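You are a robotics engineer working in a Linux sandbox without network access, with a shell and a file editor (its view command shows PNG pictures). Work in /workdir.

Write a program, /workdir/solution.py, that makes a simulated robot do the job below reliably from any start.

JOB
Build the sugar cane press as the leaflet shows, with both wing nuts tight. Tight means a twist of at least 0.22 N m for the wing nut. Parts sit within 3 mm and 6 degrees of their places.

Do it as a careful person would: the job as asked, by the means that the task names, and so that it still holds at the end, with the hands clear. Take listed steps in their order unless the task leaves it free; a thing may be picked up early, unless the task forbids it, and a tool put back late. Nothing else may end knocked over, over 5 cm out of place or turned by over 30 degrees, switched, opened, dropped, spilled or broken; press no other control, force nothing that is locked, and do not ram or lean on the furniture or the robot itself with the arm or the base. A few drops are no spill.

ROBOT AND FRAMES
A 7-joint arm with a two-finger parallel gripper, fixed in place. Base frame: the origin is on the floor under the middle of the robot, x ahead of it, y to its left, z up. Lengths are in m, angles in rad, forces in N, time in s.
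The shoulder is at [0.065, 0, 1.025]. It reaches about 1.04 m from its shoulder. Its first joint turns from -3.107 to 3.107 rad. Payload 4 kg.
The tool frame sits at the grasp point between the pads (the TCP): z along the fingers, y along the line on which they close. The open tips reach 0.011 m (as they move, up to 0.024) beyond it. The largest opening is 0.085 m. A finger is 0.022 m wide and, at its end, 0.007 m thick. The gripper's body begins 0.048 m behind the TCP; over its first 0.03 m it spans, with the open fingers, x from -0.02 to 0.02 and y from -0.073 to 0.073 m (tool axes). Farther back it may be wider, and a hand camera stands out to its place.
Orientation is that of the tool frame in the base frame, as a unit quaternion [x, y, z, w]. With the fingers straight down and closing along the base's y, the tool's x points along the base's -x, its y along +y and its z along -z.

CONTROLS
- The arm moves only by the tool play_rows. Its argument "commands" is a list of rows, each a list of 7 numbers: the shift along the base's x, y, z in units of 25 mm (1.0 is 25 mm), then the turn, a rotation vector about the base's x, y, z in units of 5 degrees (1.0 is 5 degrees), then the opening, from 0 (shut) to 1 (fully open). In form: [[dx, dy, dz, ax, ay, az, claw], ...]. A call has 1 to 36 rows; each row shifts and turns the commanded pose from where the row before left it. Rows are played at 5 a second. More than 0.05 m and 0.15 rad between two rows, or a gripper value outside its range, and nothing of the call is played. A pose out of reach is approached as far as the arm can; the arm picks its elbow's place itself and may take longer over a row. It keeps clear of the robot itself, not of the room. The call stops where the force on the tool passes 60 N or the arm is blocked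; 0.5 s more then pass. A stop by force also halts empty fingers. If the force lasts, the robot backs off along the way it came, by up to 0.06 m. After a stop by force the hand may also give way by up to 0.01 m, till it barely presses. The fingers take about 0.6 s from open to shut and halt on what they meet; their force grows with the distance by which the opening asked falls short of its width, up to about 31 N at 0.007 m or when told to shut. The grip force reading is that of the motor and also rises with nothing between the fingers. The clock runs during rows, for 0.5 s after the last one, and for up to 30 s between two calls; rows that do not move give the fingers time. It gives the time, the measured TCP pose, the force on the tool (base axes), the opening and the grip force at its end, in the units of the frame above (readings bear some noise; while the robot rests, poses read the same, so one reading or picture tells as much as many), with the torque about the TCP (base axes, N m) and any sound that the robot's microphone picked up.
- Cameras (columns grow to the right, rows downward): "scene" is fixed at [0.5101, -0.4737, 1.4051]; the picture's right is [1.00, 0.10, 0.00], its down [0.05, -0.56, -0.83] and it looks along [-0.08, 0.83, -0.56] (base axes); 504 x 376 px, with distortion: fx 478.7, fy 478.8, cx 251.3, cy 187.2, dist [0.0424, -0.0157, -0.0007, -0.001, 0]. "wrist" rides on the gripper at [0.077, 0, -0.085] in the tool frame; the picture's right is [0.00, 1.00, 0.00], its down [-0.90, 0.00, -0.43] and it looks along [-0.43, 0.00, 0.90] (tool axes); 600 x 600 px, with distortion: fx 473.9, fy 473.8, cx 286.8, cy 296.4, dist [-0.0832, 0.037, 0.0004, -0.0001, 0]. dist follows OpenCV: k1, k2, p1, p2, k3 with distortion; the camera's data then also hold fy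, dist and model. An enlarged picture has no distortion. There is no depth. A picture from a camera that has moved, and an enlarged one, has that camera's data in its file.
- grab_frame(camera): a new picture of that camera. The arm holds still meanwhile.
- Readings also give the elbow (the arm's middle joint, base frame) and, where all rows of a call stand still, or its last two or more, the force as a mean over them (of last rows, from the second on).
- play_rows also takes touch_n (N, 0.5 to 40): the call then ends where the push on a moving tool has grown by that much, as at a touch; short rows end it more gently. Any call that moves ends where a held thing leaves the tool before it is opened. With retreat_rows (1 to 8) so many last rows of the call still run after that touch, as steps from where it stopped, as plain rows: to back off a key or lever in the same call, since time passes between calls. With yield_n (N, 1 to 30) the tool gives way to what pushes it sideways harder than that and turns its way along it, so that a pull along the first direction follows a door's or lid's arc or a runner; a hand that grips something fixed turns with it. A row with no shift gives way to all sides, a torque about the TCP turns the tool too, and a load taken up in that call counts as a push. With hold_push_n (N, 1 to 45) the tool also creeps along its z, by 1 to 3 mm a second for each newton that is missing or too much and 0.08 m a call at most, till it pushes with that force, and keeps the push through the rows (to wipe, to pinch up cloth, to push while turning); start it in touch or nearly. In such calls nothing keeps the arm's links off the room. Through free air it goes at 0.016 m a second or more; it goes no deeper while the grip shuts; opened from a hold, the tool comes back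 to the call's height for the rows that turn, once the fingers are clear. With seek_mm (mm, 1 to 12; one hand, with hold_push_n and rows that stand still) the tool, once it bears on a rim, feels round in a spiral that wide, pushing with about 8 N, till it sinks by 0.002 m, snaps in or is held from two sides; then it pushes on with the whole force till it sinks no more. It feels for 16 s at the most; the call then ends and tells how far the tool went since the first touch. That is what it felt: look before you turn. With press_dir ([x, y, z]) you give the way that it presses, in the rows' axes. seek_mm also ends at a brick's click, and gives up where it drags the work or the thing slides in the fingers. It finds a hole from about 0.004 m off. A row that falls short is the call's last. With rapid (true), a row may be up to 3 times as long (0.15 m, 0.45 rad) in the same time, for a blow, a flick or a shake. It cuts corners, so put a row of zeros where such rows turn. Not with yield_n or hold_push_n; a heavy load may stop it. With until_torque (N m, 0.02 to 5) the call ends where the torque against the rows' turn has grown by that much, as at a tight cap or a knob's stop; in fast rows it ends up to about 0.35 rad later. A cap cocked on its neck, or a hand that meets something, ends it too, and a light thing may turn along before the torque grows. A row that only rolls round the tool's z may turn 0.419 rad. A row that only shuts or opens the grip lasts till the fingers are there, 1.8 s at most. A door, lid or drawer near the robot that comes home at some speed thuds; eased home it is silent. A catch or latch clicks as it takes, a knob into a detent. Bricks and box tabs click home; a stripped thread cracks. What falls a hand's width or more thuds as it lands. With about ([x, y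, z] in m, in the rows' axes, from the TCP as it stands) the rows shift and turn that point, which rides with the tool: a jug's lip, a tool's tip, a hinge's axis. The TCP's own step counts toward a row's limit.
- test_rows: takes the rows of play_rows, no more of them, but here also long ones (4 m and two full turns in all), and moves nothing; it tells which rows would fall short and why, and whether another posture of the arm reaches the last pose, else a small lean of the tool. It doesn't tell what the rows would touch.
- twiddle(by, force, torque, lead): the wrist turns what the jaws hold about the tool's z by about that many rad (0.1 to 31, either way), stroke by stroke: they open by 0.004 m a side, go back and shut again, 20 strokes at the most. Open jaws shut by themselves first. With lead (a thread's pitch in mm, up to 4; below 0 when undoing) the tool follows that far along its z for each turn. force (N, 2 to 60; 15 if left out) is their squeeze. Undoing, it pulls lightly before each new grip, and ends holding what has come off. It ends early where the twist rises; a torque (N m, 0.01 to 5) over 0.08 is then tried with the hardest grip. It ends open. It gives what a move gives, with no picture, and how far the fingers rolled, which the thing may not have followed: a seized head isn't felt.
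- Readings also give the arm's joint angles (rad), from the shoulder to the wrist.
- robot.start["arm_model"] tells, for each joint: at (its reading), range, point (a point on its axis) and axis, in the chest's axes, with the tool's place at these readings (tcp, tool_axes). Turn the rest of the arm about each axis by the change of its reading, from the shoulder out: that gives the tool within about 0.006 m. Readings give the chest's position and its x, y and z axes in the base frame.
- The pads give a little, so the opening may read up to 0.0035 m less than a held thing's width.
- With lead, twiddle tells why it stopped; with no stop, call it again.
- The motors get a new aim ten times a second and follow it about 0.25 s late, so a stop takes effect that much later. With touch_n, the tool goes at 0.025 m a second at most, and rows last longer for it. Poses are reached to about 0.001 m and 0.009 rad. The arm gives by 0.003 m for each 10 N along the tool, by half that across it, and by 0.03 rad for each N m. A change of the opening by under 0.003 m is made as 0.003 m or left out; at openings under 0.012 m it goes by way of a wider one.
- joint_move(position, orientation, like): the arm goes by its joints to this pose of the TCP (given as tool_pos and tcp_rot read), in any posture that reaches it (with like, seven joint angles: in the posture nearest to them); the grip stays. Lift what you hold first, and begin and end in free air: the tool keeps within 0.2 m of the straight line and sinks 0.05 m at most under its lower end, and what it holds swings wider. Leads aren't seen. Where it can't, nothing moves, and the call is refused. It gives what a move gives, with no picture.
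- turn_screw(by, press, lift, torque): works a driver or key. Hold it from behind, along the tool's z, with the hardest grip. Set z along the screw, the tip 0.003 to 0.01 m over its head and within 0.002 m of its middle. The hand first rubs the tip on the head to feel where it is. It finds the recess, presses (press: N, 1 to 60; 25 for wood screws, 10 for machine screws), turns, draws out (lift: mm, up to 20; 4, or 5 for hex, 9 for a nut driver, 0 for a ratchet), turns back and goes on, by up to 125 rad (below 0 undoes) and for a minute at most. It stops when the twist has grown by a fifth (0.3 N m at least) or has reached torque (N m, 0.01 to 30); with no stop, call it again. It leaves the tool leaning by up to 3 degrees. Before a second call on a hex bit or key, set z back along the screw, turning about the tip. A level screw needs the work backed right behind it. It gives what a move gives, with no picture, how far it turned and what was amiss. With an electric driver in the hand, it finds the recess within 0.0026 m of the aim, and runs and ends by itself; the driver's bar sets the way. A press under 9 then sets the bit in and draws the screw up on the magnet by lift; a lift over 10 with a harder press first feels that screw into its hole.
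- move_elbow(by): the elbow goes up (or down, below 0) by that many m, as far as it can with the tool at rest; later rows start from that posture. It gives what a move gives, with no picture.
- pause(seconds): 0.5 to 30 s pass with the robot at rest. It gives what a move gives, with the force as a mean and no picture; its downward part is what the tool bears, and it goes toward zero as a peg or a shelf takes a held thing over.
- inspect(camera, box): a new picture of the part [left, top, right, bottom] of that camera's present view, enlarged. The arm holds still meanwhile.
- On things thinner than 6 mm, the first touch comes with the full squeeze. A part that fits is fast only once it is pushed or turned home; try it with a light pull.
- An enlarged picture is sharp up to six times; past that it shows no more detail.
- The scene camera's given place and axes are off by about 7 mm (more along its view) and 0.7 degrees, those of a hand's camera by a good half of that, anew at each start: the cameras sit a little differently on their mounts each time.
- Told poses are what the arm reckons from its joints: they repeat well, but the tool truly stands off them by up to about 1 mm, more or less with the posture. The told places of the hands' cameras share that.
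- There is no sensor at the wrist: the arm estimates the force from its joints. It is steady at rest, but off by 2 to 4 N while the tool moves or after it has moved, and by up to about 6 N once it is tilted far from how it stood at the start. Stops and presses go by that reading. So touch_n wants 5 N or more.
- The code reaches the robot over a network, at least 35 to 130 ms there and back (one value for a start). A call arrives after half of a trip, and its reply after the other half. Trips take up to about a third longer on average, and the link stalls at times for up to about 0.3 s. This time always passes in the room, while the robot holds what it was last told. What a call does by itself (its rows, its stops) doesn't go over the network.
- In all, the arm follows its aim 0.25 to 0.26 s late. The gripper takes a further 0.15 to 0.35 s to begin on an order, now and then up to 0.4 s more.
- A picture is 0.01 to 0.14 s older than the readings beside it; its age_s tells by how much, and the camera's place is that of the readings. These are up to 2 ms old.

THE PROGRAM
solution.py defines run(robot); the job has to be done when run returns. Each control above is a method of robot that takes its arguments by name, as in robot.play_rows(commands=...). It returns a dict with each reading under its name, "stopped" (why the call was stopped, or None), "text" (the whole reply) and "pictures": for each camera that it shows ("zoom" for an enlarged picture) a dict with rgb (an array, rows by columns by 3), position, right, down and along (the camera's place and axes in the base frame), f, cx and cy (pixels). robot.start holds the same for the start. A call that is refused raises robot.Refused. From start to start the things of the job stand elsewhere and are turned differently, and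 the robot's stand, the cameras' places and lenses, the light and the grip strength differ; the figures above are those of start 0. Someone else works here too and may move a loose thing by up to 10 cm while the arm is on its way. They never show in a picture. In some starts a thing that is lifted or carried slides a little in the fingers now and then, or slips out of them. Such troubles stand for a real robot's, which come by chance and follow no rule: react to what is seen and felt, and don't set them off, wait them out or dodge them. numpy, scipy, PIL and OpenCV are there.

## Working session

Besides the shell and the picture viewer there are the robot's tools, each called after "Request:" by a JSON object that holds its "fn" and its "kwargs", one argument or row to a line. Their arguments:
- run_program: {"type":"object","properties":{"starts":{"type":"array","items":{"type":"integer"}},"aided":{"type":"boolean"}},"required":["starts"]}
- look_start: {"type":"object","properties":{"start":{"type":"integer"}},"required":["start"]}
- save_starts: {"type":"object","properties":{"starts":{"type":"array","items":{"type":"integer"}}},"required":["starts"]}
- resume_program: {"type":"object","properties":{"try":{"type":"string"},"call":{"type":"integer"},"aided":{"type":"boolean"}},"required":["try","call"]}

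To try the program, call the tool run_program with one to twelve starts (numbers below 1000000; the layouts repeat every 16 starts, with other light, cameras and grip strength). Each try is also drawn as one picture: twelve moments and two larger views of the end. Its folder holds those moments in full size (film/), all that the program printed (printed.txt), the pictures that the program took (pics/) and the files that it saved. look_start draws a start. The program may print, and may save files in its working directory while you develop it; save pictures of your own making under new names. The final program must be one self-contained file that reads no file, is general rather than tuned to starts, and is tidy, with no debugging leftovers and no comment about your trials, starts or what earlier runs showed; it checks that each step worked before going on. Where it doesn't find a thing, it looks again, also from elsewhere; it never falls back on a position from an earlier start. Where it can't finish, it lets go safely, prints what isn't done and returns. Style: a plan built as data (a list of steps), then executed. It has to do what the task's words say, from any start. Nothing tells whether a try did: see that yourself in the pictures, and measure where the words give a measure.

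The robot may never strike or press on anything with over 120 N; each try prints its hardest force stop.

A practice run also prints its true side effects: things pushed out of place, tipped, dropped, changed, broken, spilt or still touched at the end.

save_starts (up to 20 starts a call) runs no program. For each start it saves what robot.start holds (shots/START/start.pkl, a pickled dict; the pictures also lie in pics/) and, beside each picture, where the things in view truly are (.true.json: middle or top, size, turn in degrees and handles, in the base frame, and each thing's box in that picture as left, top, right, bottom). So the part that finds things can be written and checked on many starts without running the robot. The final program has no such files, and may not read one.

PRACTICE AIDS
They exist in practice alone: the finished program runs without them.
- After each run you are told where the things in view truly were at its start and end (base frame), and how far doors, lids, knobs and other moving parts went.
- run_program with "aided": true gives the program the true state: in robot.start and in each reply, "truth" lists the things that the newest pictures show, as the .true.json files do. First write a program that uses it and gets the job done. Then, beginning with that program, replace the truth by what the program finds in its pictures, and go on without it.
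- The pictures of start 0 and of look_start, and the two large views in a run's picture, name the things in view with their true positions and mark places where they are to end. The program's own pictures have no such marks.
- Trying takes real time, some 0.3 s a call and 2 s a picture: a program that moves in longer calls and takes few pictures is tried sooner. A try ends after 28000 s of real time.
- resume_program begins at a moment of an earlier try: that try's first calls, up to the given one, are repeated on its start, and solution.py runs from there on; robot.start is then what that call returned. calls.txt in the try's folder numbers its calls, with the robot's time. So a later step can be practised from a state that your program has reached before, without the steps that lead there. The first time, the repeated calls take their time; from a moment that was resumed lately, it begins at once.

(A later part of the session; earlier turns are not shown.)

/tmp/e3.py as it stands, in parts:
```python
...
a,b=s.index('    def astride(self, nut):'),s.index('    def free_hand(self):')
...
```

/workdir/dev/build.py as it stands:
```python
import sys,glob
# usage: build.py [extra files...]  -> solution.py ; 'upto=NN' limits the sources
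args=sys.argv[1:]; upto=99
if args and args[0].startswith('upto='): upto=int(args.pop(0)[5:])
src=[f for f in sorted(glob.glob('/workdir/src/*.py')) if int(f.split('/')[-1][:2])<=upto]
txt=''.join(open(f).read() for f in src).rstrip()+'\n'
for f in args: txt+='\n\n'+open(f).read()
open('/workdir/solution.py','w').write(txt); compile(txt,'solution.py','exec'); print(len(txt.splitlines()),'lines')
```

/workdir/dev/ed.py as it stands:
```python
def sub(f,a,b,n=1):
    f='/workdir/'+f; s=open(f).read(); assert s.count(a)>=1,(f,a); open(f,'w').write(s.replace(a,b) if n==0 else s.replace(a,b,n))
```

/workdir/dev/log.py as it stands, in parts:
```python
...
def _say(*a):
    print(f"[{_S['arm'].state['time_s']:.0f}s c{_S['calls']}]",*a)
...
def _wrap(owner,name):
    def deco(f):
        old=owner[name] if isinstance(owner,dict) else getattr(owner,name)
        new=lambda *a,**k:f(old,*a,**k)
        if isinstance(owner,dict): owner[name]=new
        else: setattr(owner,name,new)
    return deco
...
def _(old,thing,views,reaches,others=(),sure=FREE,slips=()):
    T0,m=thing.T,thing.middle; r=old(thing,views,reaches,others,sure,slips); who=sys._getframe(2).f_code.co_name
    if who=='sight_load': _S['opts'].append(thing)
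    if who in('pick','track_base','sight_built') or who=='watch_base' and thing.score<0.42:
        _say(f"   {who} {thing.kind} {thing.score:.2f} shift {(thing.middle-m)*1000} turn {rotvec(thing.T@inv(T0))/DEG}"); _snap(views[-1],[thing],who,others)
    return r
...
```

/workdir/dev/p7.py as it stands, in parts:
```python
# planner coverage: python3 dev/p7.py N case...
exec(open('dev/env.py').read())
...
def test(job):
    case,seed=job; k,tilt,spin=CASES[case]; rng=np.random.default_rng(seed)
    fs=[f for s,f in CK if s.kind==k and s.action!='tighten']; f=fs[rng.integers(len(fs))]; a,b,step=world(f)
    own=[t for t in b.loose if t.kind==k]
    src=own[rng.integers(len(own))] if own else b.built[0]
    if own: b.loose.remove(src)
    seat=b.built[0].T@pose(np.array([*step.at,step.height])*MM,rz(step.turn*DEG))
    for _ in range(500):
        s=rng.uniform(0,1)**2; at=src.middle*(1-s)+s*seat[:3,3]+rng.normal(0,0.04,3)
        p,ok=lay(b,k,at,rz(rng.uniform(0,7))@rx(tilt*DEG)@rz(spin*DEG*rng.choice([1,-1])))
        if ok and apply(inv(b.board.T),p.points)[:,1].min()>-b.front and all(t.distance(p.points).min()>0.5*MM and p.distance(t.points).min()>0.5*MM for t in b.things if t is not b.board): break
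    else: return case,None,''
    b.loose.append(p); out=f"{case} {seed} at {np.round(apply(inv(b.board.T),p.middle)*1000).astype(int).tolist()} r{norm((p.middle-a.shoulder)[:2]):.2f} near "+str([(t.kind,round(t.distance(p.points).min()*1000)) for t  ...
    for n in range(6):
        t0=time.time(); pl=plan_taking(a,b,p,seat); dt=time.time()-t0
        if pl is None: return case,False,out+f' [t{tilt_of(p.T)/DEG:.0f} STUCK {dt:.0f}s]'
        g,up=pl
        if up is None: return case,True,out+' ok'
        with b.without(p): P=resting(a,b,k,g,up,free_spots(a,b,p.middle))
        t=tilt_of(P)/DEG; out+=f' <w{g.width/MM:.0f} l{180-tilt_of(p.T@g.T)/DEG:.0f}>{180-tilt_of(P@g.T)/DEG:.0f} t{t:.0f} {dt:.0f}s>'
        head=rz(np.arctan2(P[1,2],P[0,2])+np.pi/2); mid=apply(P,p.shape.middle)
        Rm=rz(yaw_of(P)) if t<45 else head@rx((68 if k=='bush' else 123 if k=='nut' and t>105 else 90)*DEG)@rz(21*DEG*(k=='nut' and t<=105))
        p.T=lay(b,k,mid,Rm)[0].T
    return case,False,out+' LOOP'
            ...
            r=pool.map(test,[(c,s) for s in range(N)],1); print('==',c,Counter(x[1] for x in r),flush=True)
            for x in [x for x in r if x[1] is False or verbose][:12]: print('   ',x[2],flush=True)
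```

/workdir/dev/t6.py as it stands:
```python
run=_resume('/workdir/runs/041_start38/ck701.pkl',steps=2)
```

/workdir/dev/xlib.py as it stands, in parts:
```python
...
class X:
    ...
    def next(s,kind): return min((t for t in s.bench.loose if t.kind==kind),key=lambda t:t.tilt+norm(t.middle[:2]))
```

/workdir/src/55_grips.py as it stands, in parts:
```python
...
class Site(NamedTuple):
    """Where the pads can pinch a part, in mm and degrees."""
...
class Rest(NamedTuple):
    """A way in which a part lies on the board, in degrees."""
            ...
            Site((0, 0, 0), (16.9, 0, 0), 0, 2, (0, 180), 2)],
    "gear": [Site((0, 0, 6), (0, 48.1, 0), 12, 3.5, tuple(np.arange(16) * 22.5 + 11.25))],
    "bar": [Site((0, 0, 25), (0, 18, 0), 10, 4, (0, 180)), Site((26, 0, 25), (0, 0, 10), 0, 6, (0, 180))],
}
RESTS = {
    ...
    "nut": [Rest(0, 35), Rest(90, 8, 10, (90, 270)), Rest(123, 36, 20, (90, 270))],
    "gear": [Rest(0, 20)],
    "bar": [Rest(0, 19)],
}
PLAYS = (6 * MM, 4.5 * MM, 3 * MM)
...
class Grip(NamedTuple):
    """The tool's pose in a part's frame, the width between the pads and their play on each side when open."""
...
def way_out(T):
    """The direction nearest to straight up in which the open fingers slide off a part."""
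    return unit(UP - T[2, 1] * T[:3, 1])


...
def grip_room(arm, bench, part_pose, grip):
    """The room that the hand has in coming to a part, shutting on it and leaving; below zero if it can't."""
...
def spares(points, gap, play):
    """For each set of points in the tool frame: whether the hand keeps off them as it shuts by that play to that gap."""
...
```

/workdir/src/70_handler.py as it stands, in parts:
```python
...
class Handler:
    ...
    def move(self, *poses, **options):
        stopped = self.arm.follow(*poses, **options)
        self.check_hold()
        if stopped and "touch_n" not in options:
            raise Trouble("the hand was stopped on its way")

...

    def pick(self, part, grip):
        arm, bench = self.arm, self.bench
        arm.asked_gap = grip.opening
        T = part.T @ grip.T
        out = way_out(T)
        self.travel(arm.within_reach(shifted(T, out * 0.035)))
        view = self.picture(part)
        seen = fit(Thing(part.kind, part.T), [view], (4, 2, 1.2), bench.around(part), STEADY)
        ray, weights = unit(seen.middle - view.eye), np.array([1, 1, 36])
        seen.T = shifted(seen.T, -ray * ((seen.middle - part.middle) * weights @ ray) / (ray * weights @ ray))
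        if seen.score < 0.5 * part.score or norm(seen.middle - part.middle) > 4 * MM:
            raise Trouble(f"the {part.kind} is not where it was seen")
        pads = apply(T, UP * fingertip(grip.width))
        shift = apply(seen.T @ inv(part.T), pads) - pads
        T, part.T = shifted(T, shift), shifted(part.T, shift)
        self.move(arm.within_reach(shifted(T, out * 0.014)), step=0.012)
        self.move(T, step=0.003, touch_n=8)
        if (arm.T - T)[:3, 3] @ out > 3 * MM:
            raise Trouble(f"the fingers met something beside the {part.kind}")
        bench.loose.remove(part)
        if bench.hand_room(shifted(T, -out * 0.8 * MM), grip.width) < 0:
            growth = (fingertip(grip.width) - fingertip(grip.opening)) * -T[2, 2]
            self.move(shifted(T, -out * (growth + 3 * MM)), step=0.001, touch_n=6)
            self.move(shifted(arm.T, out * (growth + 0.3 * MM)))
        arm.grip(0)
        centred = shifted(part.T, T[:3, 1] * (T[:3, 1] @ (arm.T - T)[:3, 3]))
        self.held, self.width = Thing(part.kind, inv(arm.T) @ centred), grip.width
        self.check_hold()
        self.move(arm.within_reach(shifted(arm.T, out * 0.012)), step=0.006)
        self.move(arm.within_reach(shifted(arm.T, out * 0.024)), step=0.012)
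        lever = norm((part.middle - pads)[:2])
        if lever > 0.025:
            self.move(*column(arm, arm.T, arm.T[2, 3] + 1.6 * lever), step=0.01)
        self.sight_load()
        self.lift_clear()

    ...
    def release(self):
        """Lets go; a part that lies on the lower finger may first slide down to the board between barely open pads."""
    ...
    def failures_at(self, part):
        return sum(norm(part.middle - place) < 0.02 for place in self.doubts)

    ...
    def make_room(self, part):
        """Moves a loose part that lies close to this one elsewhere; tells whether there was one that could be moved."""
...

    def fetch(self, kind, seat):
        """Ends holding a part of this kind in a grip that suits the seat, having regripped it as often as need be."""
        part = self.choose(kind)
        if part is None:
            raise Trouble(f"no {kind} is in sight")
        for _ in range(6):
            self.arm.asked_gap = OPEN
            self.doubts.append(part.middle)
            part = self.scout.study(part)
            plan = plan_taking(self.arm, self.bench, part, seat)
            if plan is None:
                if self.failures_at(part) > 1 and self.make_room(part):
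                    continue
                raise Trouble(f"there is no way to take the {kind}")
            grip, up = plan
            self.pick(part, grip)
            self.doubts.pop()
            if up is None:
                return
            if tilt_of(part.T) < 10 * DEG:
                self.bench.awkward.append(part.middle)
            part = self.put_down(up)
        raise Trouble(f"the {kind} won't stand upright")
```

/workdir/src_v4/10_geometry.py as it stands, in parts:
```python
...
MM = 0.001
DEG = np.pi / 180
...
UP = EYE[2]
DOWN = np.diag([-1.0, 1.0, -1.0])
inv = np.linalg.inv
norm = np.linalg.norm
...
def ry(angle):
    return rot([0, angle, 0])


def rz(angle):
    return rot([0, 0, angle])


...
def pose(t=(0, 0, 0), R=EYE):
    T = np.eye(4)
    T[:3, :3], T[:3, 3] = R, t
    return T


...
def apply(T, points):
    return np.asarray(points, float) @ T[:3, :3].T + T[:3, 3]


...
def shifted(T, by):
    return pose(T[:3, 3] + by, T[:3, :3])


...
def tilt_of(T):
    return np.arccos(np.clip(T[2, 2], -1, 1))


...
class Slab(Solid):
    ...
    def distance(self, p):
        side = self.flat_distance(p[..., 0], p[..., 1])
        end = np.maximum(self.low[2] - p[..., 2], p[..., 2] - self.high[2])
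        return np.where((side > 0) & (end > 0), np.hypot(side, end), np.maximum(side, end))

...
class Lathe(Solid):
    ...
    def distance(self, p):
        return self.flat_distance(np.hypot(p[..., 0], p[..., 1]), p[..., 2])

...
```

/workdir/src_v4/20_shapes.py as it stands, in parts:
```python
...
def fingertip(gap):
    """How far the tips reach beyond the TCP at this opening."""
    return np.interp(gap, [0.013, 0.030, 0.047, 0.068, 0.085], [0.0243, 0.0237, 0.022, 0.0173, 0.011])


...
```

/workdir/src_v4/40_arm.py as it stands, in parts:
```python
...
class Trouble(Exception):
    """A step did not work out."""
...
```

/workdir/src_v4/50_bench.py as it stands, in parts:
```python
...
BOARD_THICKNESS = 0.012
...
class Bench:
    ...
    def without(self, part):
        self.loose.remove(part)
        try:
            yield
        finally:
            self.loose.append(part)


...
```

```bash
cd /workdir; export OMP_NUM_THREADS=1 OPENBLAS_NUM_THREADS=1; python3 - <<'E'
exec(open('/workdir/dev/ed.py').read())
sub('src/55_grips.py','''    "gear": [Site((0, 0, 6), (0, 48.1, 0), 12, 3.5, tuple(np.arange(16) * 22.5 + 11.25))],
    "bar": [Site((0, 0, 25), (0, 18, 0), 10, 4, (0, 180)), Site((26, 0, 25), (0, 0, 10), 0, 6, (0, 180))],
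''','''    "gear": [Site((0, 0, 6), (0, 48.1, 0), 12, 3.5, tuple(np.arange(16) * 22.5 + 11.25)),
             Site((0, 15, 6), (0, 0, 12), 0, 5, cost=1)],
    "bar": [Site((0, 0, 25), (0, 18, 0), 10, 4, (0, 180)), Site((26, 0, 25), (0, 0, 10), 0, 6, (0, 180)),
            Site((0, 0, 7), (26, 0, 0), 10, 4, (0, 180))],
''')
sub('src/55_grips.py','''    "gear": [Rest(0, 20)],
    "bar": [Rest(0, 19)],
''','''    "gear": [Rest(0, 40)],
    "bar": [Rest(0, 19), Rest(90, 0, 10, (90, 270))],
''')
s=open('src/55_grips.py').read().rstrip()+'''


def rough_grips(part):
    """Ways to shut the fingers anyhow on a part, down to what it lies on; those near its middle first."""
    points = part.points
    spots = sorted([part.middle, *points[::len(points) // 12]], key=lambda spot: norm((spot - part.middle)[:2]))
    for spot, pitch, heading in product(spots, (0, 25 * DEG), np.arange(0, 360, 15) * DEG):
        tips = pose([*spot[:2], points[:, 2].min() + (3 + 11 * np.sin(pitch)) * MM], rz(heading) @ ry(-pitch) @ DOWN)
        x, y, z = apply(inv(tips), points).T
        width = np.ptp(y[np.abs(x) < 12 * MM]) if ((np.abs(x) < 7 * MM) & (z < -3 * MM)).any() else np.inf
        if width < 0.07:
            middle = y[np.abs(x) < 12 * MM].min() + width / 2
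            grip = Grip(inv(part.T) @ tips @ pose([0, middle, -fingertip(width)]), width)
            if spares(apply(inv(grip.T), part.shape.points), width + 3 * MM, 1.5 * MM):
                yield grip


def plan_dragging(arm, bench, part):
    """For a part that is hemmed in: a rough grip, and a level shift that draws it toward more room; or None."""
    points = part.points[::3]
    on_table = points[:, 2].min() < bench.top - BOARD_THICKNESS / 2
    walls = [t for t in bench.things if t is not part and (on_table or t is not bench.board)]

    def bother(shift):
        room = np.mean([min(0.04, *(t.distance(points + share * shift).min() for t in walls)) for share in (0.3, 0.6, 1)])
        end = part.middle + shift
        by_edge = max(0.07 - bench.front - apply(inv(bench.board.T), end)[1], 0)
        return 2 * by_edge + 0.15 * abs(norm((end - arm.shoulder)[:2]) - 0.49) - room

    shifts = sorted((rz(angle) @ [0.05, 0, 0] for angle in np.arange(0, 360, 15) * DEG), key=bother)[:4]
    with bench.without(part):
        grips = (grip for grip in rough_grips(part) if grip_room(arm, bench, part.T, grip) >= 0)
        return next(((grip, shift) for grip in grips for shift in shifts
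                     if all(grip_room(arm, bench, shifted(part.T, share * shift), grip) >= 0 for share in (0.5, 1))), None)


'''
open('src/55_grips.py','w').write(s)
sub('src/70_handler.py','''    def pick(self, part, grip):
        arm, bench = self.arm, self.bench
''','''    def reach_round(self, part, grip):
        """Brings the open fingers round a part, with a last look at it on the way; returns the pose aimed at."""
        arm, bench = self.arm, self.bench
''')
sub('src/70_handler.py','''            raise Trouble(f"the fingers met something beside the {part.kind}")
        bench.loose.remove(part)
''','''            raise Trouble(f"the fingers met something beside the {part.kind}")
        return T

    def pick(self, part, grip):
        arm, bench, T = self.arm, self.bench, self.reach_round(part, grip)
        out = way_out(T)
        bench.loose.remove(part)
''')
sub('src/70_handler.py','''        lever = norm((part.middle - pads)[:2])
''','''        lever = norm((part.middle - apply(T, UP * fingertip(grip.width)))[:2])
''')
sub('src/70_handler.py','''    def fetch(self, kind, seat):''','''    def drag(self, part):
        """Draws a part that is hemmed in a little way toward more room; tells whether there was a way to."""
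        arm, plan = self.arm, plan_dragging(self.arm, self.bench, part)
        if plan:
            grip, shift = plan
            start = self.reach_round(part, grip)
            arm.grip(0)
            self.move(shifted(start, shift + UP * MM), step=0.005, touch_n=12)
            part.T, self.width = shifted(part.T, (arm.T - start)[:3, 3]), grip.width
            self.release()
        return bool(plan)

    def fetch(self, kind, seat):''')
sub('src/70_handler.py','''self.failures_at(part) > 1 and self.make_room(part):''','''self.failures_at(part) > 1 and (self.make_room(part) or self.drag(part)):''')
sub('dev/p7.py','''        if pl is None: return case,False,out+f' [t{tilt_of(p.T)/DEG:.0f} STUCK {dt:.0f}s]'
''','''        if pl is None:
            t0=time.time(); d=plan_dragging(a,b,p); dt=time.time()-t0
            if d is None: return case,False,out+f' [t{tilt_of(p.T)/DEG:.0f} STUCK {dt:.0f}s]'
            out+=f' (drag w{d[0].width/MM:.0f} {np.round(d[1]@b.board.T[:3,:3]*1000)[:2]} {dt:.0f}s)'; p.T=shifted(p.T,d[1]); continue
''')
sub('dev/p7.py','x[1] is False or verbose','x[1] is False or verbose or "drag" in x[2]')
E
tail -c 200 src/55_grips.py | cat -A | tail -4; time python3 dev/p7.py 20 bar90 bar0 roller90 gear90 plate0 nut0 nut90
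```

```text
        return next(((grip, shift) for grip in grips for shift in shifts$
                     if all(grip_room(arm, bench, shifted(part.T, share * shift), grip) >= 0 for share in (0.5, 1))), None)$
$
$
== bar90 Counter({False: 18, None: 2})
    bar90 0 at [38, -49, 13] r0.41 near [('holders', 2), ('base', 6)] <w10 l15>15 t90 2s> <w26 l0>0 t90 1s> <w26 l0>0 t90 1s> <w26 l0>0 t90 1s> <w26 l0>0 t90 1s> <w26 l0>0 t90 1s> LOOP
    bar90 1 at [14, -71, 13] r0.44 near [('holders', 14), ('base', 6)] <w10 l15>15 t90 2s> <w26 l0>0 t90 1s> <w26 l0>0 t90 1s> <w26 l0>0 t90 1s> <w26 l0>0 t90 1s> <w26 l0>0 t90 1s> LOOP
    bar90 2 at [20, -58, 13] r0.40 near [('holders', 9), ('base', 4)] <w10 l30>30 t90 3s> <w26 l0>0 t90 1s> <w26 l0>0 t90 1s> <w26 l0>0 t90 1s> <w26 l0>0 t90 1s> <w26 l0>0 t90 1s> LOOP
    bar90 3 at [-7, -84, 13] r0.39 near [('holders', 9), ('base', 12)] <w26 l8>8 t90 2s> <w26 l0>0 t90 1s> <w26 l0>0 t90 1s> <w26 l0>0 t90 1s> <w26 l0>0 t90 1s> <w26 l0>0 t90 1s> LOOP
    bar90 4 at [-8, -93, 13] r0.38 near [('holders', 1), ('base', 21)] <w26 l0>0 t90 1s> <w26 l0>0 t90 1s> <w26 l0>0 t90 1s> <w26 l0>0 t90 1s> <w26 l0>0 t90 1s> <w26 l0>0 t90 1s> LOOP
    bar90 5 at [-40, -48, 13] r0.44 near [('holders', 7), ('base', 2)] <w10 l15>15 t90 1s> <w26 l0>0 t90 1s> <w26 l0>0 t90 1s> <w26 l0>0 t90 1s> <w26 l0>0 t90 1s> <w26 l0>0 t90 1s> LOOP
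    bar90 6 at [7, -64, 13] r0.45 near [('holders', 9), ('base', 3)] (drag w68 [43. 26.] 1s) (drag w68 [ 26. -43.] 1s) <w10 l0>0 t90 1s> <w26 l0>0 t90 1s> <w26 l0>0 t90 1s> <w26 l0>0 t90 1s> LOOP
    bar90 7 at [-7, -76, 13] r0.39 near [('holders', 3), ('base', 4)] <w10 l0>0 t90 2s> <w26 l0>0 t90 1s> <w26 l0>0 t90 1s> <w26 l0>0 t90 1s> <w26 l0>0 t90 1s> <w26 l0>0 t90 1s> LOOP
    bar90 8 at [-51, -66, 13] r0.42 near [('holders', 2), ('base', 10)] <w10 l0>0 t90 1s> <w26 l0>0 t90 1s> <w26 l0>0 t90 1s> <w26 l0>0 t90 1s> <w26 l0>0 t90 1s> <w26 l0>0 t90 1s> LOOP
    bar90 9 at [-25, -54, 13] r0.46 near [('holders', 7), ('base', 1)] (drag w64 [50.  1.] 1s) (drag w64 [-50.  -1.] 1s) (drag w64 [50.  1.] 1s) (drag w64 [-50.  -1.] 1s) (drag w64 [50.  1.] 1s) (drag w64 [-50.  -1.] 1s) LOOP
    bar90 10 at [-5, -87, 13] r0.39 near [('holders', 5), ('base', 15)] <w26 l0>0 t90 1s> <w26 l0>0 t90 1s> <w26 l0>0 t90 1s> <w26 l0>0 t90 1s> <w26 l0>0 t90 1s> <w26 l0>0 t90 1s> LOOP
    bar90 12 at [-1, -32, 13] r0.37 near [('base', 14)] <w10 l0>0 t90 1s> <w26 l0>0 t90 1s> <w26 l0>0 t90 1s> <w26 l0>0 t90 1s> <w26 l0>0 t90 1s> <w26 l0>0 t90 1s> LOOP
== bar0 Counter({True: 20})
    bar0 0 at [47, -45, 35] r0.42 near [('holders', 18), ('base', 4)] (drag w24 [50. -1.] 1s) <w18 l38>28 t9 2s> ok
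    bar0 1 at [-55, -45, 35] r0.47 near [('holders', 4), ('base', 1)] (drag w15 [ 49. -12.] 1s) (drag w49 [50.  1.] 0s) <w18 l30>30 t0 2s> ok
    bar0 2 at [20, -58, 35] r0.40 near [('holders', 20), ('base', 10)] (drag w55 [50. -1.] 0s) <w18 l8>8 t0 1s> ok
    bar0 5 at [-40, -48, 35] r0.44 near [('holders', 20), ('base', 3)] (drag w26 [ 48. -13.] 1s) (drag w34 [50.  0.] 0s) <w18 l8>8 t0 1s> ok
    bar0 9 at [-25, -54, 35] r0.46 near [('holders', 24), ('base', 8)] (drag w38 [-50.  -1.] 0s) <w18 l8>8 t0 2s> ok
    bar0 15 at [8, -59, 35] r0.40 near [('holders', 19), ('base', 11)] (drag w52 [-50.   1.] 0s) <w18 l30>30 t0 2s> ok
== roller90 Counter({True: 20})
    roller90 3 at [-90, 130, 20] r0.62 near [('base', 2)] (drag w21 [13. 48.] 0s) <w41 l45>45 t0 1s> ok
    roller90 10 at [-40, -43, 20] r0.44 near [('holders', 20), ('base', 2)] (drag w35 [-48.  13.] 1s) (drag w41 [-13. -48.] 1s) <w14 l38>52 t0 1s> ok
== gear90 Counter({True: 20})
== plate0 Counter({True: 13, None: 6, False: 1})
    plate0 3 at [170, 207, -6] r0.67 near [] (drag w69 [-13.  48.] 0s) ok
    plate0 7 at [170, 40, 6] r0.53 near [('holders', 5), ('base', 3)] (drag w33 [ 12. -48.] 0s) ok
    plate0 9 at [317, 211, -6] r0.78 near [] (drag w36 [-14.  48.] 0s) (drag w66 [-50.  -1.] 0s) (drag w66 [-50.  -1.] 0s) (drag w47 [-50.  -1.] 0s) (drag w47 [-50.  -1.] 0s) (drag w40 [ 49. -12.] 0s) LOOP
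    plate0 16 at [123, 53, 6] r0.56 near [('holders', 25), ('base', 9), ('nut', 14)] (drag w46 [  1. -50.] 0s) (drag w69 [ 44. -24.] 0s) ok
    plate0 18 at [165, 43, 6] r0.53 near [('holders', 4), ('base', 3)] (drag w32 [ 24. -44.] 0s) ok
== nut0 Counter({True: 20})
    nut0 9 at [8, -51, 11] r0.46 near [('base', 13)] (drag w31 [50.  1.] 0s) <w38 l8>7 t0 2s> ok
== nut90 Counter({True: 20})
    nut90 1 at [-93, -34, 8] r0.50 near [('base', 8)] (drag w32 [-48. -14.] 2s) <w21 l32>50 t111 28s> <w38 l3>30 t90 4s> <w12 l8>55 t35 4s> ok
real	5m34.317s
user	10m42.048s
sys	0m12.222s
```

```bash
cd /workdir; export OMP_NUM_THREADS=1 OPENBLAS_NUM_THREADS=1; python3 - <<'E'
exec(open('/workdir/dev/ed.py').read())
s=open('src/55_grips.py').read()
a=s.index('def rough_grips'); b=s.index('def plan_dragging')
s=s[:a]+'''def rough_grips(part, spot):
    """Ways to shut the fingers anyhow on a part at that spot, down to what it lies on, without swinging a long part round."""
    points, grips = part.points, []
    for pitch, heading in product((0, 25 * DEG), np.arange(0, 360, 15) * DEG):
        tips = pose([*spot[:2], points[:, 2].min() + (3 + 11 * np.sin(pitch)) * MM], rz(heading) @ ry(-pitch) @ DOWN)
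        x, y, z = apply(inv(tips), points).T
        if ((np.abs(x) < 7 * MM) & (z < -3 * MM)).any():
            y = y[np.abs(x) < 12 * MM]
            grips.append(Grip(inv(part.T) @ tips @ pose([0, y.min() + np.ptp(y) / 2, -fingertip(np.ptp(y))]), np.ptp(y)))
    grips.sort(key=lambda grip: grip.width)
    return [grip for grip in grips if grip.width < min(0.07, grips[0].width + (0.008 if part.shape.radius > 0.04 else 1))
            and spares(apply(inv(grip.T), part.shape.points), grip.width + 3 * MM, 1.5 * MM)]


'''+s[b:]
open('src/55_grips.py','w').write(s)
sub('src/55_grips.py','''        return 2 * by_edge + 0.15 * abs(norm((end - arm.shoulder)[:2]) - 0.49) - room
''','''        known = any(norm(end - place) < 0.025 for place in bench.awkward)
        return 2 * by_edge + 0.03 * known + 0.15 * abs(norm((end - arm.shoulder)[:2]) - 0.49) - room
''')
sub('src/55_grips.py','''    with bench.without(part):
        grips = (grip for grip in rough_grips(part) if grip_room''','''    spots = sorted([part.middle, *points[::len(points) // 16]], key=lambda spot: norm((spot - part.middle)[:2]))
    with bench.without(part):
        grips = (grip for spot in spots for grip in rough_grips(part, spot) if grip_room''')
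sub('src/55_grips.py','Rest(90, 0, 10, (90, 270))],\n}','Rest(90, 0, 25, (90, 270))],\n}')
sub('src/70_handler.py','''            grip, shift = plan
            start''','''            grip, shift = plan
            self.bench.awkward.append(part.middle)
            start''')
sub('dev/p7.py','p.T=shifted(p.T,d[1]); continue','b.awkward.append(p.middle); p.T=shifted(p.T,d[1]); continue')
E
time python3 dev/p7.py 16 bar90 bar0 roller90 plate0 -v | grep -v "^    $" | grep -E "==|bar90|drag|STUCK|LOOP"
```

```text
== bar90 Counter({True: 12, False: 2, None: 2})
    bar90 0 at [38, -49, 13] r0.41 near [('holders', 2), ('base', 6)] <w10 l45>71 t19 1s> ok
    bar90 1 at [14, -71, 13] r0.44 near [('holders', 14), ('base', 6)] <w10 l45>71 t19 1s> ok
    bar90 2 at [20, -58, 13] r0.40 near [('holders', 9), ('base', 4)] <w10 l30>30 t90 3s> <w10 l45>71 t19 1s> ok
    bar90 3 at [-7, -84, 13] r0.39 near [('holders', 9), ('base', 12)] <w26 l8>8 t90 2s> <w10 l45>71 t19 1s> ok
    bar90 4 at [-8, -93, 13] r0.38 near [('holders', 1), ('base', 21)] <w26 l0>0 t90 2s> <w10 l45>71 t19 1s> ok
    bar90 5 at [-40, -48, 13] r0.44 near [('holders', 7), ('base', 2)] <w10 l15>15 t90 2s> <w26 l0>0 t90 1s> <w26 l0>0 t90 1s> <w26 l0>0 t90 1s> <w26 l0>0 t90 1s> <w26 l0>0 t90 1s> LOOP
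    bar90 6 at [7, -64, 13] r0.45 near [('holders', 9), ('base', 3)] (drag w24 [43. 26.] 1s) (drag w17 [ 26. -43.] 0s) <w10 l45>71 t19 1s> ok
    bar90 7 at [-7, -76, 13] r0.39 near [('holders', 3), ('base', 4)] <w10 l45>71 t19 1s> ok
    bar90 8 at [-51, -66, 13] r0.42 near [('holders', 2), ('base', 10)] <w10 l52>71 t19 1s> ok
    bar90 9 at [-25, -54, 13] r0.46 near [('holders', 7), ('base', 1)] (drag w24 [ 49. -12.] 1s) <w10 l22>22 t90 2s> <w10 l45>71 t19 1s> ok
    bar90 10 at [-5, -87, 13] r0.39 near [('holders', 5), ('base', 15)] <w26 l0>0 t90 2s> <w10 l45>71 t19 1s> ok
== bar0 Counter({True: 16})
    bar0 0 at [47, -45, 35] r0.42 near [('holders', 18), ('base', 4)] (drag w18 [50. -1.] 1s) <w18 l38>28 t9 2s> ok
    bar0 1 at [-55, -45, 35] r0.47 near [('holders', 4), ('base', 1)] (drag w25 [ 36. -35.] 1s) ok
    bar0 2 at [20, -58, 35] r0.40 near [('holders', 20), ('base', 10)] (drag w31 [50. -1.] 0s) <w18 l8>8 t0 1s> ok
    bar0 5 at [-40, -48, 35] r0.44 near [('holders', 20), ('base', 3)] (drag w21 [ 48. -13.] 0s) (drag w28 [50.  0.] 0s) <w18 l8>8 t0 1s> ok
    bar0 9 at [-25, -54, 35] r0.46 near [('holders', 24), ('base', 8)] (drag w18 [-50.  -1.] 0s) <w18 l8>8 t0 2s> ok
== roller90 Counter({True: 16})
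    roller90 3 at [-90, 130, 20] r0.62 near [('base', 2)] (drag w27 [13. 48.] 0s) <w41 l45>45 t0 1s> ok
    roller90 10 at [-40, -43, 20] r0.44 near [('holders', 20), ('base', 2)] (drag w21 [-48. -13.] 0s) <w41 l38>52 t0 1s> ok
== plate0 Counter({True: 10, None: 5, False: 1})
    plate0 3 at [170, 207, -6] r0.67 near [] (drag w31 [13. 48.] 0s) ok
    plate0 7 at [170, 40, 6] r0.53 near [('holders', 5), ('base', 3)] (drag w32 [ 12. -48.] 0s) ok
    plate0 9 at [317, 211, -6] r0.78 near [] [t0 STUCK 0s]
real	1m30.311s
user	2m41.590s
sys	0m3.685s
```

```bash
cd /workdir; cat >> dev/log.py <<'E'
@_wrap(globals(),'plan_dragging')
def _(old,arm,bench,part):
    r=old(arm,bench,part); _say('  DRAG plan',r and (round(r[0].width*1000),r[1]@bench.board.T[:3,:3]*1000)); return r
@_wrap(Handler,'make_room')
def _(old,s,part):
    r=old(s,part); _say('  MAKE ROOM',r); return r
E
sed -i "s/if who in('pick',/if who in('reach_round',/" dev/log.py; echo "run=_resume('/workdir/runs/047_start52/rc1619.pkl',recover=True,steps=1)" > dev/t6.py; python3 dev/build.py dev/log.py dev/t6.py
```

```text
2270 lines
```

Request:
{"fn": "resume_program", "kwargs": {
  "try": "047_start52",
  "call": 1619
}}

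```text
start 52: the program ran to its end; ended at 1662 s after 113 calls; force stops 0; side effects: none; picture: runs/057_start52/film.png
truly, at the start (base frame, m): red press base middle [0.367, 0.46, 0.817], turned -52.0 degrees; brass bush middle [0.146, 0.378, 0.753], turned 148.0 degrees; brass bush middle [0.189, 0.792, 0.762], turned -38.0 degrees; fluted roller middle [0.024, 0.575, 0.816], turned -100.0 degrees; iron gear middle [0.579, 0.209, 0.758], turned -86.0 degrees; brass bush middle [0.194, 0.554, 0.762], turned -40.0 degrees; brass bush middle [0.008, 0.707, 0.75], turned 19.0 degrees; fluted roller middle [0.417, 0.594, 0.816], turned 138.0 degrees; iron gear middle [0.513, 0.052, 0.758], turned -121.0 degrees; brass bush middle [0.229, 0.661, 0.762], turned -113.0 degrees; brass bush middle [0.242, 0.752, 0.762], turned -32.0 degrees; fluted roller middle [0.304, 0.649, 0.816], turned 135.0 degrees; iron gear middle [0.659, 0.105, 0.758], turned -119.0 degrees; red top plate middle [0.646, 0.282, 0.766], turned -46.0 degrees; turning bar middle [0.293, 0.32, 0.787], turned -46.0 degrees; wing nut middle [0.457, 0.142, 0.76], turned 4.0 degrees
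truly, at the end (base frame, m): red press base middle [0.367, 0.46, 0.817], turned -52.0 degrees; brass bush middle [0.344, 0.48, 0.866], turned -113.0 degrees; brass bush middle [0.388, 0.474, 0.866], turned -74.0 degrees; fluted roller middle [0.344, 0.48, 0.84], turned -130.0 degrees; iron gear middle [0.579, 0.209, 0.758], turned -86.0 degrees; brass bush middle [0.382, 0.431, 0.866], turned 157.0 degrees; fluted roller middle [0.382, 0.431, 0.84], turned 140.0 degrees; iron gear middle [0.513, 0.052, 0.758], turned -121.0 degrees; fluted roller middle [0.387, 0.475, 0.84], turned 39.0 degrees; iron gear middle [0.659, 0.105, 0.758], turned -119.0 degrees; red top plate middle [0.375, 0.465, 0.862], turned -52.0 degrees; turning bar middle [0.293, 0.319, 0.787], turned -46.0 degrees; wing nut middle [0.431, 0.393, 0.886], turned -51.0 degrees; wing nut middle [0.318, 0.539, 0.886], turned -52.0 degrees; green work board middle [0.377, 0.399, 0.756], turned -46.0 degrees; bar rest middle [0.296, 0.322, 0.762], turned -46.0 degrees
[1554s c1619] !! recover
[1559s c1625]    placed nut 0.09 fill 0.21 shown 1.00
[1559s c1625]    in place: None
[1564s c1632]   scan -nut[112, -8, 11]t179m0.40
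[1576s c1646]   scan -nut[108, -145, 18]t90m0.30 -nut[58, -111, 9]t85m0.24
[1581s c1663]   scan +nut[355, -58, 8]t90m0.54
[1581s c1663] survey {'bar': 1, 'gear': 3, 'nut': 1}
[1581s c1663] == put on the right wing nut
[1595s c1676]   study nut score 0.55 moved 0.5 tilt 89 [355.5 -47.2   8.4] yaw 14.2 lean [89.1 -8.1]
[1595s c1676]   plan w11.9 play 6.0 lean 8 up 35 3.5s
[1601s c1678]    reach_round nut 0.61 shift [-0.6  0.2 -0. ] turn [1.  1.  0.6]
[1604s c1680]    guarded8 free left [ 0.1 -0.2 -0.3] F [-0.6 -2.3 -0.9]
[1607s c1684]    load 0.49/0.51 gap 12.0 shift [ 0.1 -0.1  0.1] turn [0.1 0.9 0.2]
[1613s c1687]    load 0.44/0.43 gap 12.0 shift [0.  0.2 0. ] turn [ 0.4  0.2 -0.1]
[1617s c1690]    guarded6 free left [0.7 0.2 3.6] F [-0.8 -0.9  1.8]
[1625s c1696]   put [396.  -72.7  -0. ] yaw -93.6 lean [-0.  0.]
[1635s c1711]   study nut score 0.60 moved 3.5 tilt 1 [399.3 -72.9   0.1] yaw 86.6 lean [-0.1  0.5]
[1635s c1711]   plan w37.5 play 6.0 lean 1 up None 1.1s
[1641s c1714]    reach_round nut 0.57 shift [-0.5  1.  -0. ] turn [-0.7 -0.7  0.1]
[1644s c1716]    guarded8 free left [ 0.1  0.1 -0.7] F [-0.9 -0.4 -0.3]
[1647s c1720]    load 0.41/0.41 gap 38.0 shift [-0.2  0.1  0.1] turn [-0.3  1.1  0.7]
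[1652s c1723]    load 0.32/0.33 gap 38.0 shift [ 0.1  0.  -0.1] turn [-0.   0.1  0. ]
[1652s c1724]    track_base base 0.62 shift [ 0.2 -0.2 -0. ] turn [ 0. -0.  0.]
[1657s c1727]    guarded9 free left [-0.1  0.4  3.6] F [-0.2 -0.2  2.2]
[1661s c1731]    placed nut 0.55 fill 0.57 shown 1.00
[1661s c1731]    in place: [-0.1 -0.2  0. ] yaw -179.5 lean [-0.5 -0.3]
LEFT []
```

```bash
cd /workdir && ls && ls src dev && wc -l src/* && ls runs | tail -20
```

```text
dev
pics
runs
shots
solution.py
src
src_v0
src_v1
src_v2
src_v3
src_v4
start0
dev:
b1.py
b2.py
board0.py
build.py
c1.py
cam0.pkl
dims.py
dims2.py
ed.py
env.py
f1.py
f2.py
f3.py
f4.py
f5.py
f6.py
f7.py
found16.pkl
found17.pkl
found18.pkl
found19.pkl
found20.pkl
found21.pkl
found22.pkl
found23.pkl
found24.pkl
found25.pkl
found26.pkl
found27.pkl
found28.pkl
found29.pkl
found30.pkl
found31.pkl
hand.py
leaf0.py
lib0.py
lib1.py
log.py
mont.py
n1.py
nutstat.py
nutstat2.py
p1.py
p2.py
p3.py
p4.py
p5.py
p6.py
p7.py
prep16.pkl
prep17.pkl
prep18.pkl
prep19.pkl
prep20.pkl
prep21.pkl
prep22.pkl
prep23.pkl
prep24.pkl
prep25.pkl
prep26.pkl
prep27.pkl
prep28.pkl
prep29.pkl
prep30.pkl
prep31.pkl
q1.py
q2.py
q3.py
r1.py
rec.py
recl.py
s1.py
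s2.py
shapes0.py
solution_before.py
stuck17.pkl
stuck31.pkl
t1.py
t2.py
t3.py
t4.py
t5.py
t6.py
t7.py
t8.py
tools.py
x1.py
x2.py
x3.py
x4.py
xlib.py

src:
00_head.py
10_geometry.py
20_shapes.py
30_vision.py
40_arm.py
50_bench.py
55_grips.py
60_scout.py
70_handler.py
80_builder.py
    14 src/00_head.py
   252 src/10_geometry.py
    89 src/20_shapes.py
   201 src/30_vision.py
   157 src/40_arm.py
   100 src/50_bench.py
   279 src/55_grips.py
   489 src/60_scout.py
   218 src/70_handler.py
   307 src/80_builder.py
  2106 total
041_start46
041_start47
042_start0
044_start38
045_start38
046_start38
047_start48
047_start49
047_start50
047_start52
047_start56
047_start57
047_start59
047_start60
048_start60
053_start52
054_start52
055_start49
056_start49
057_start52
```

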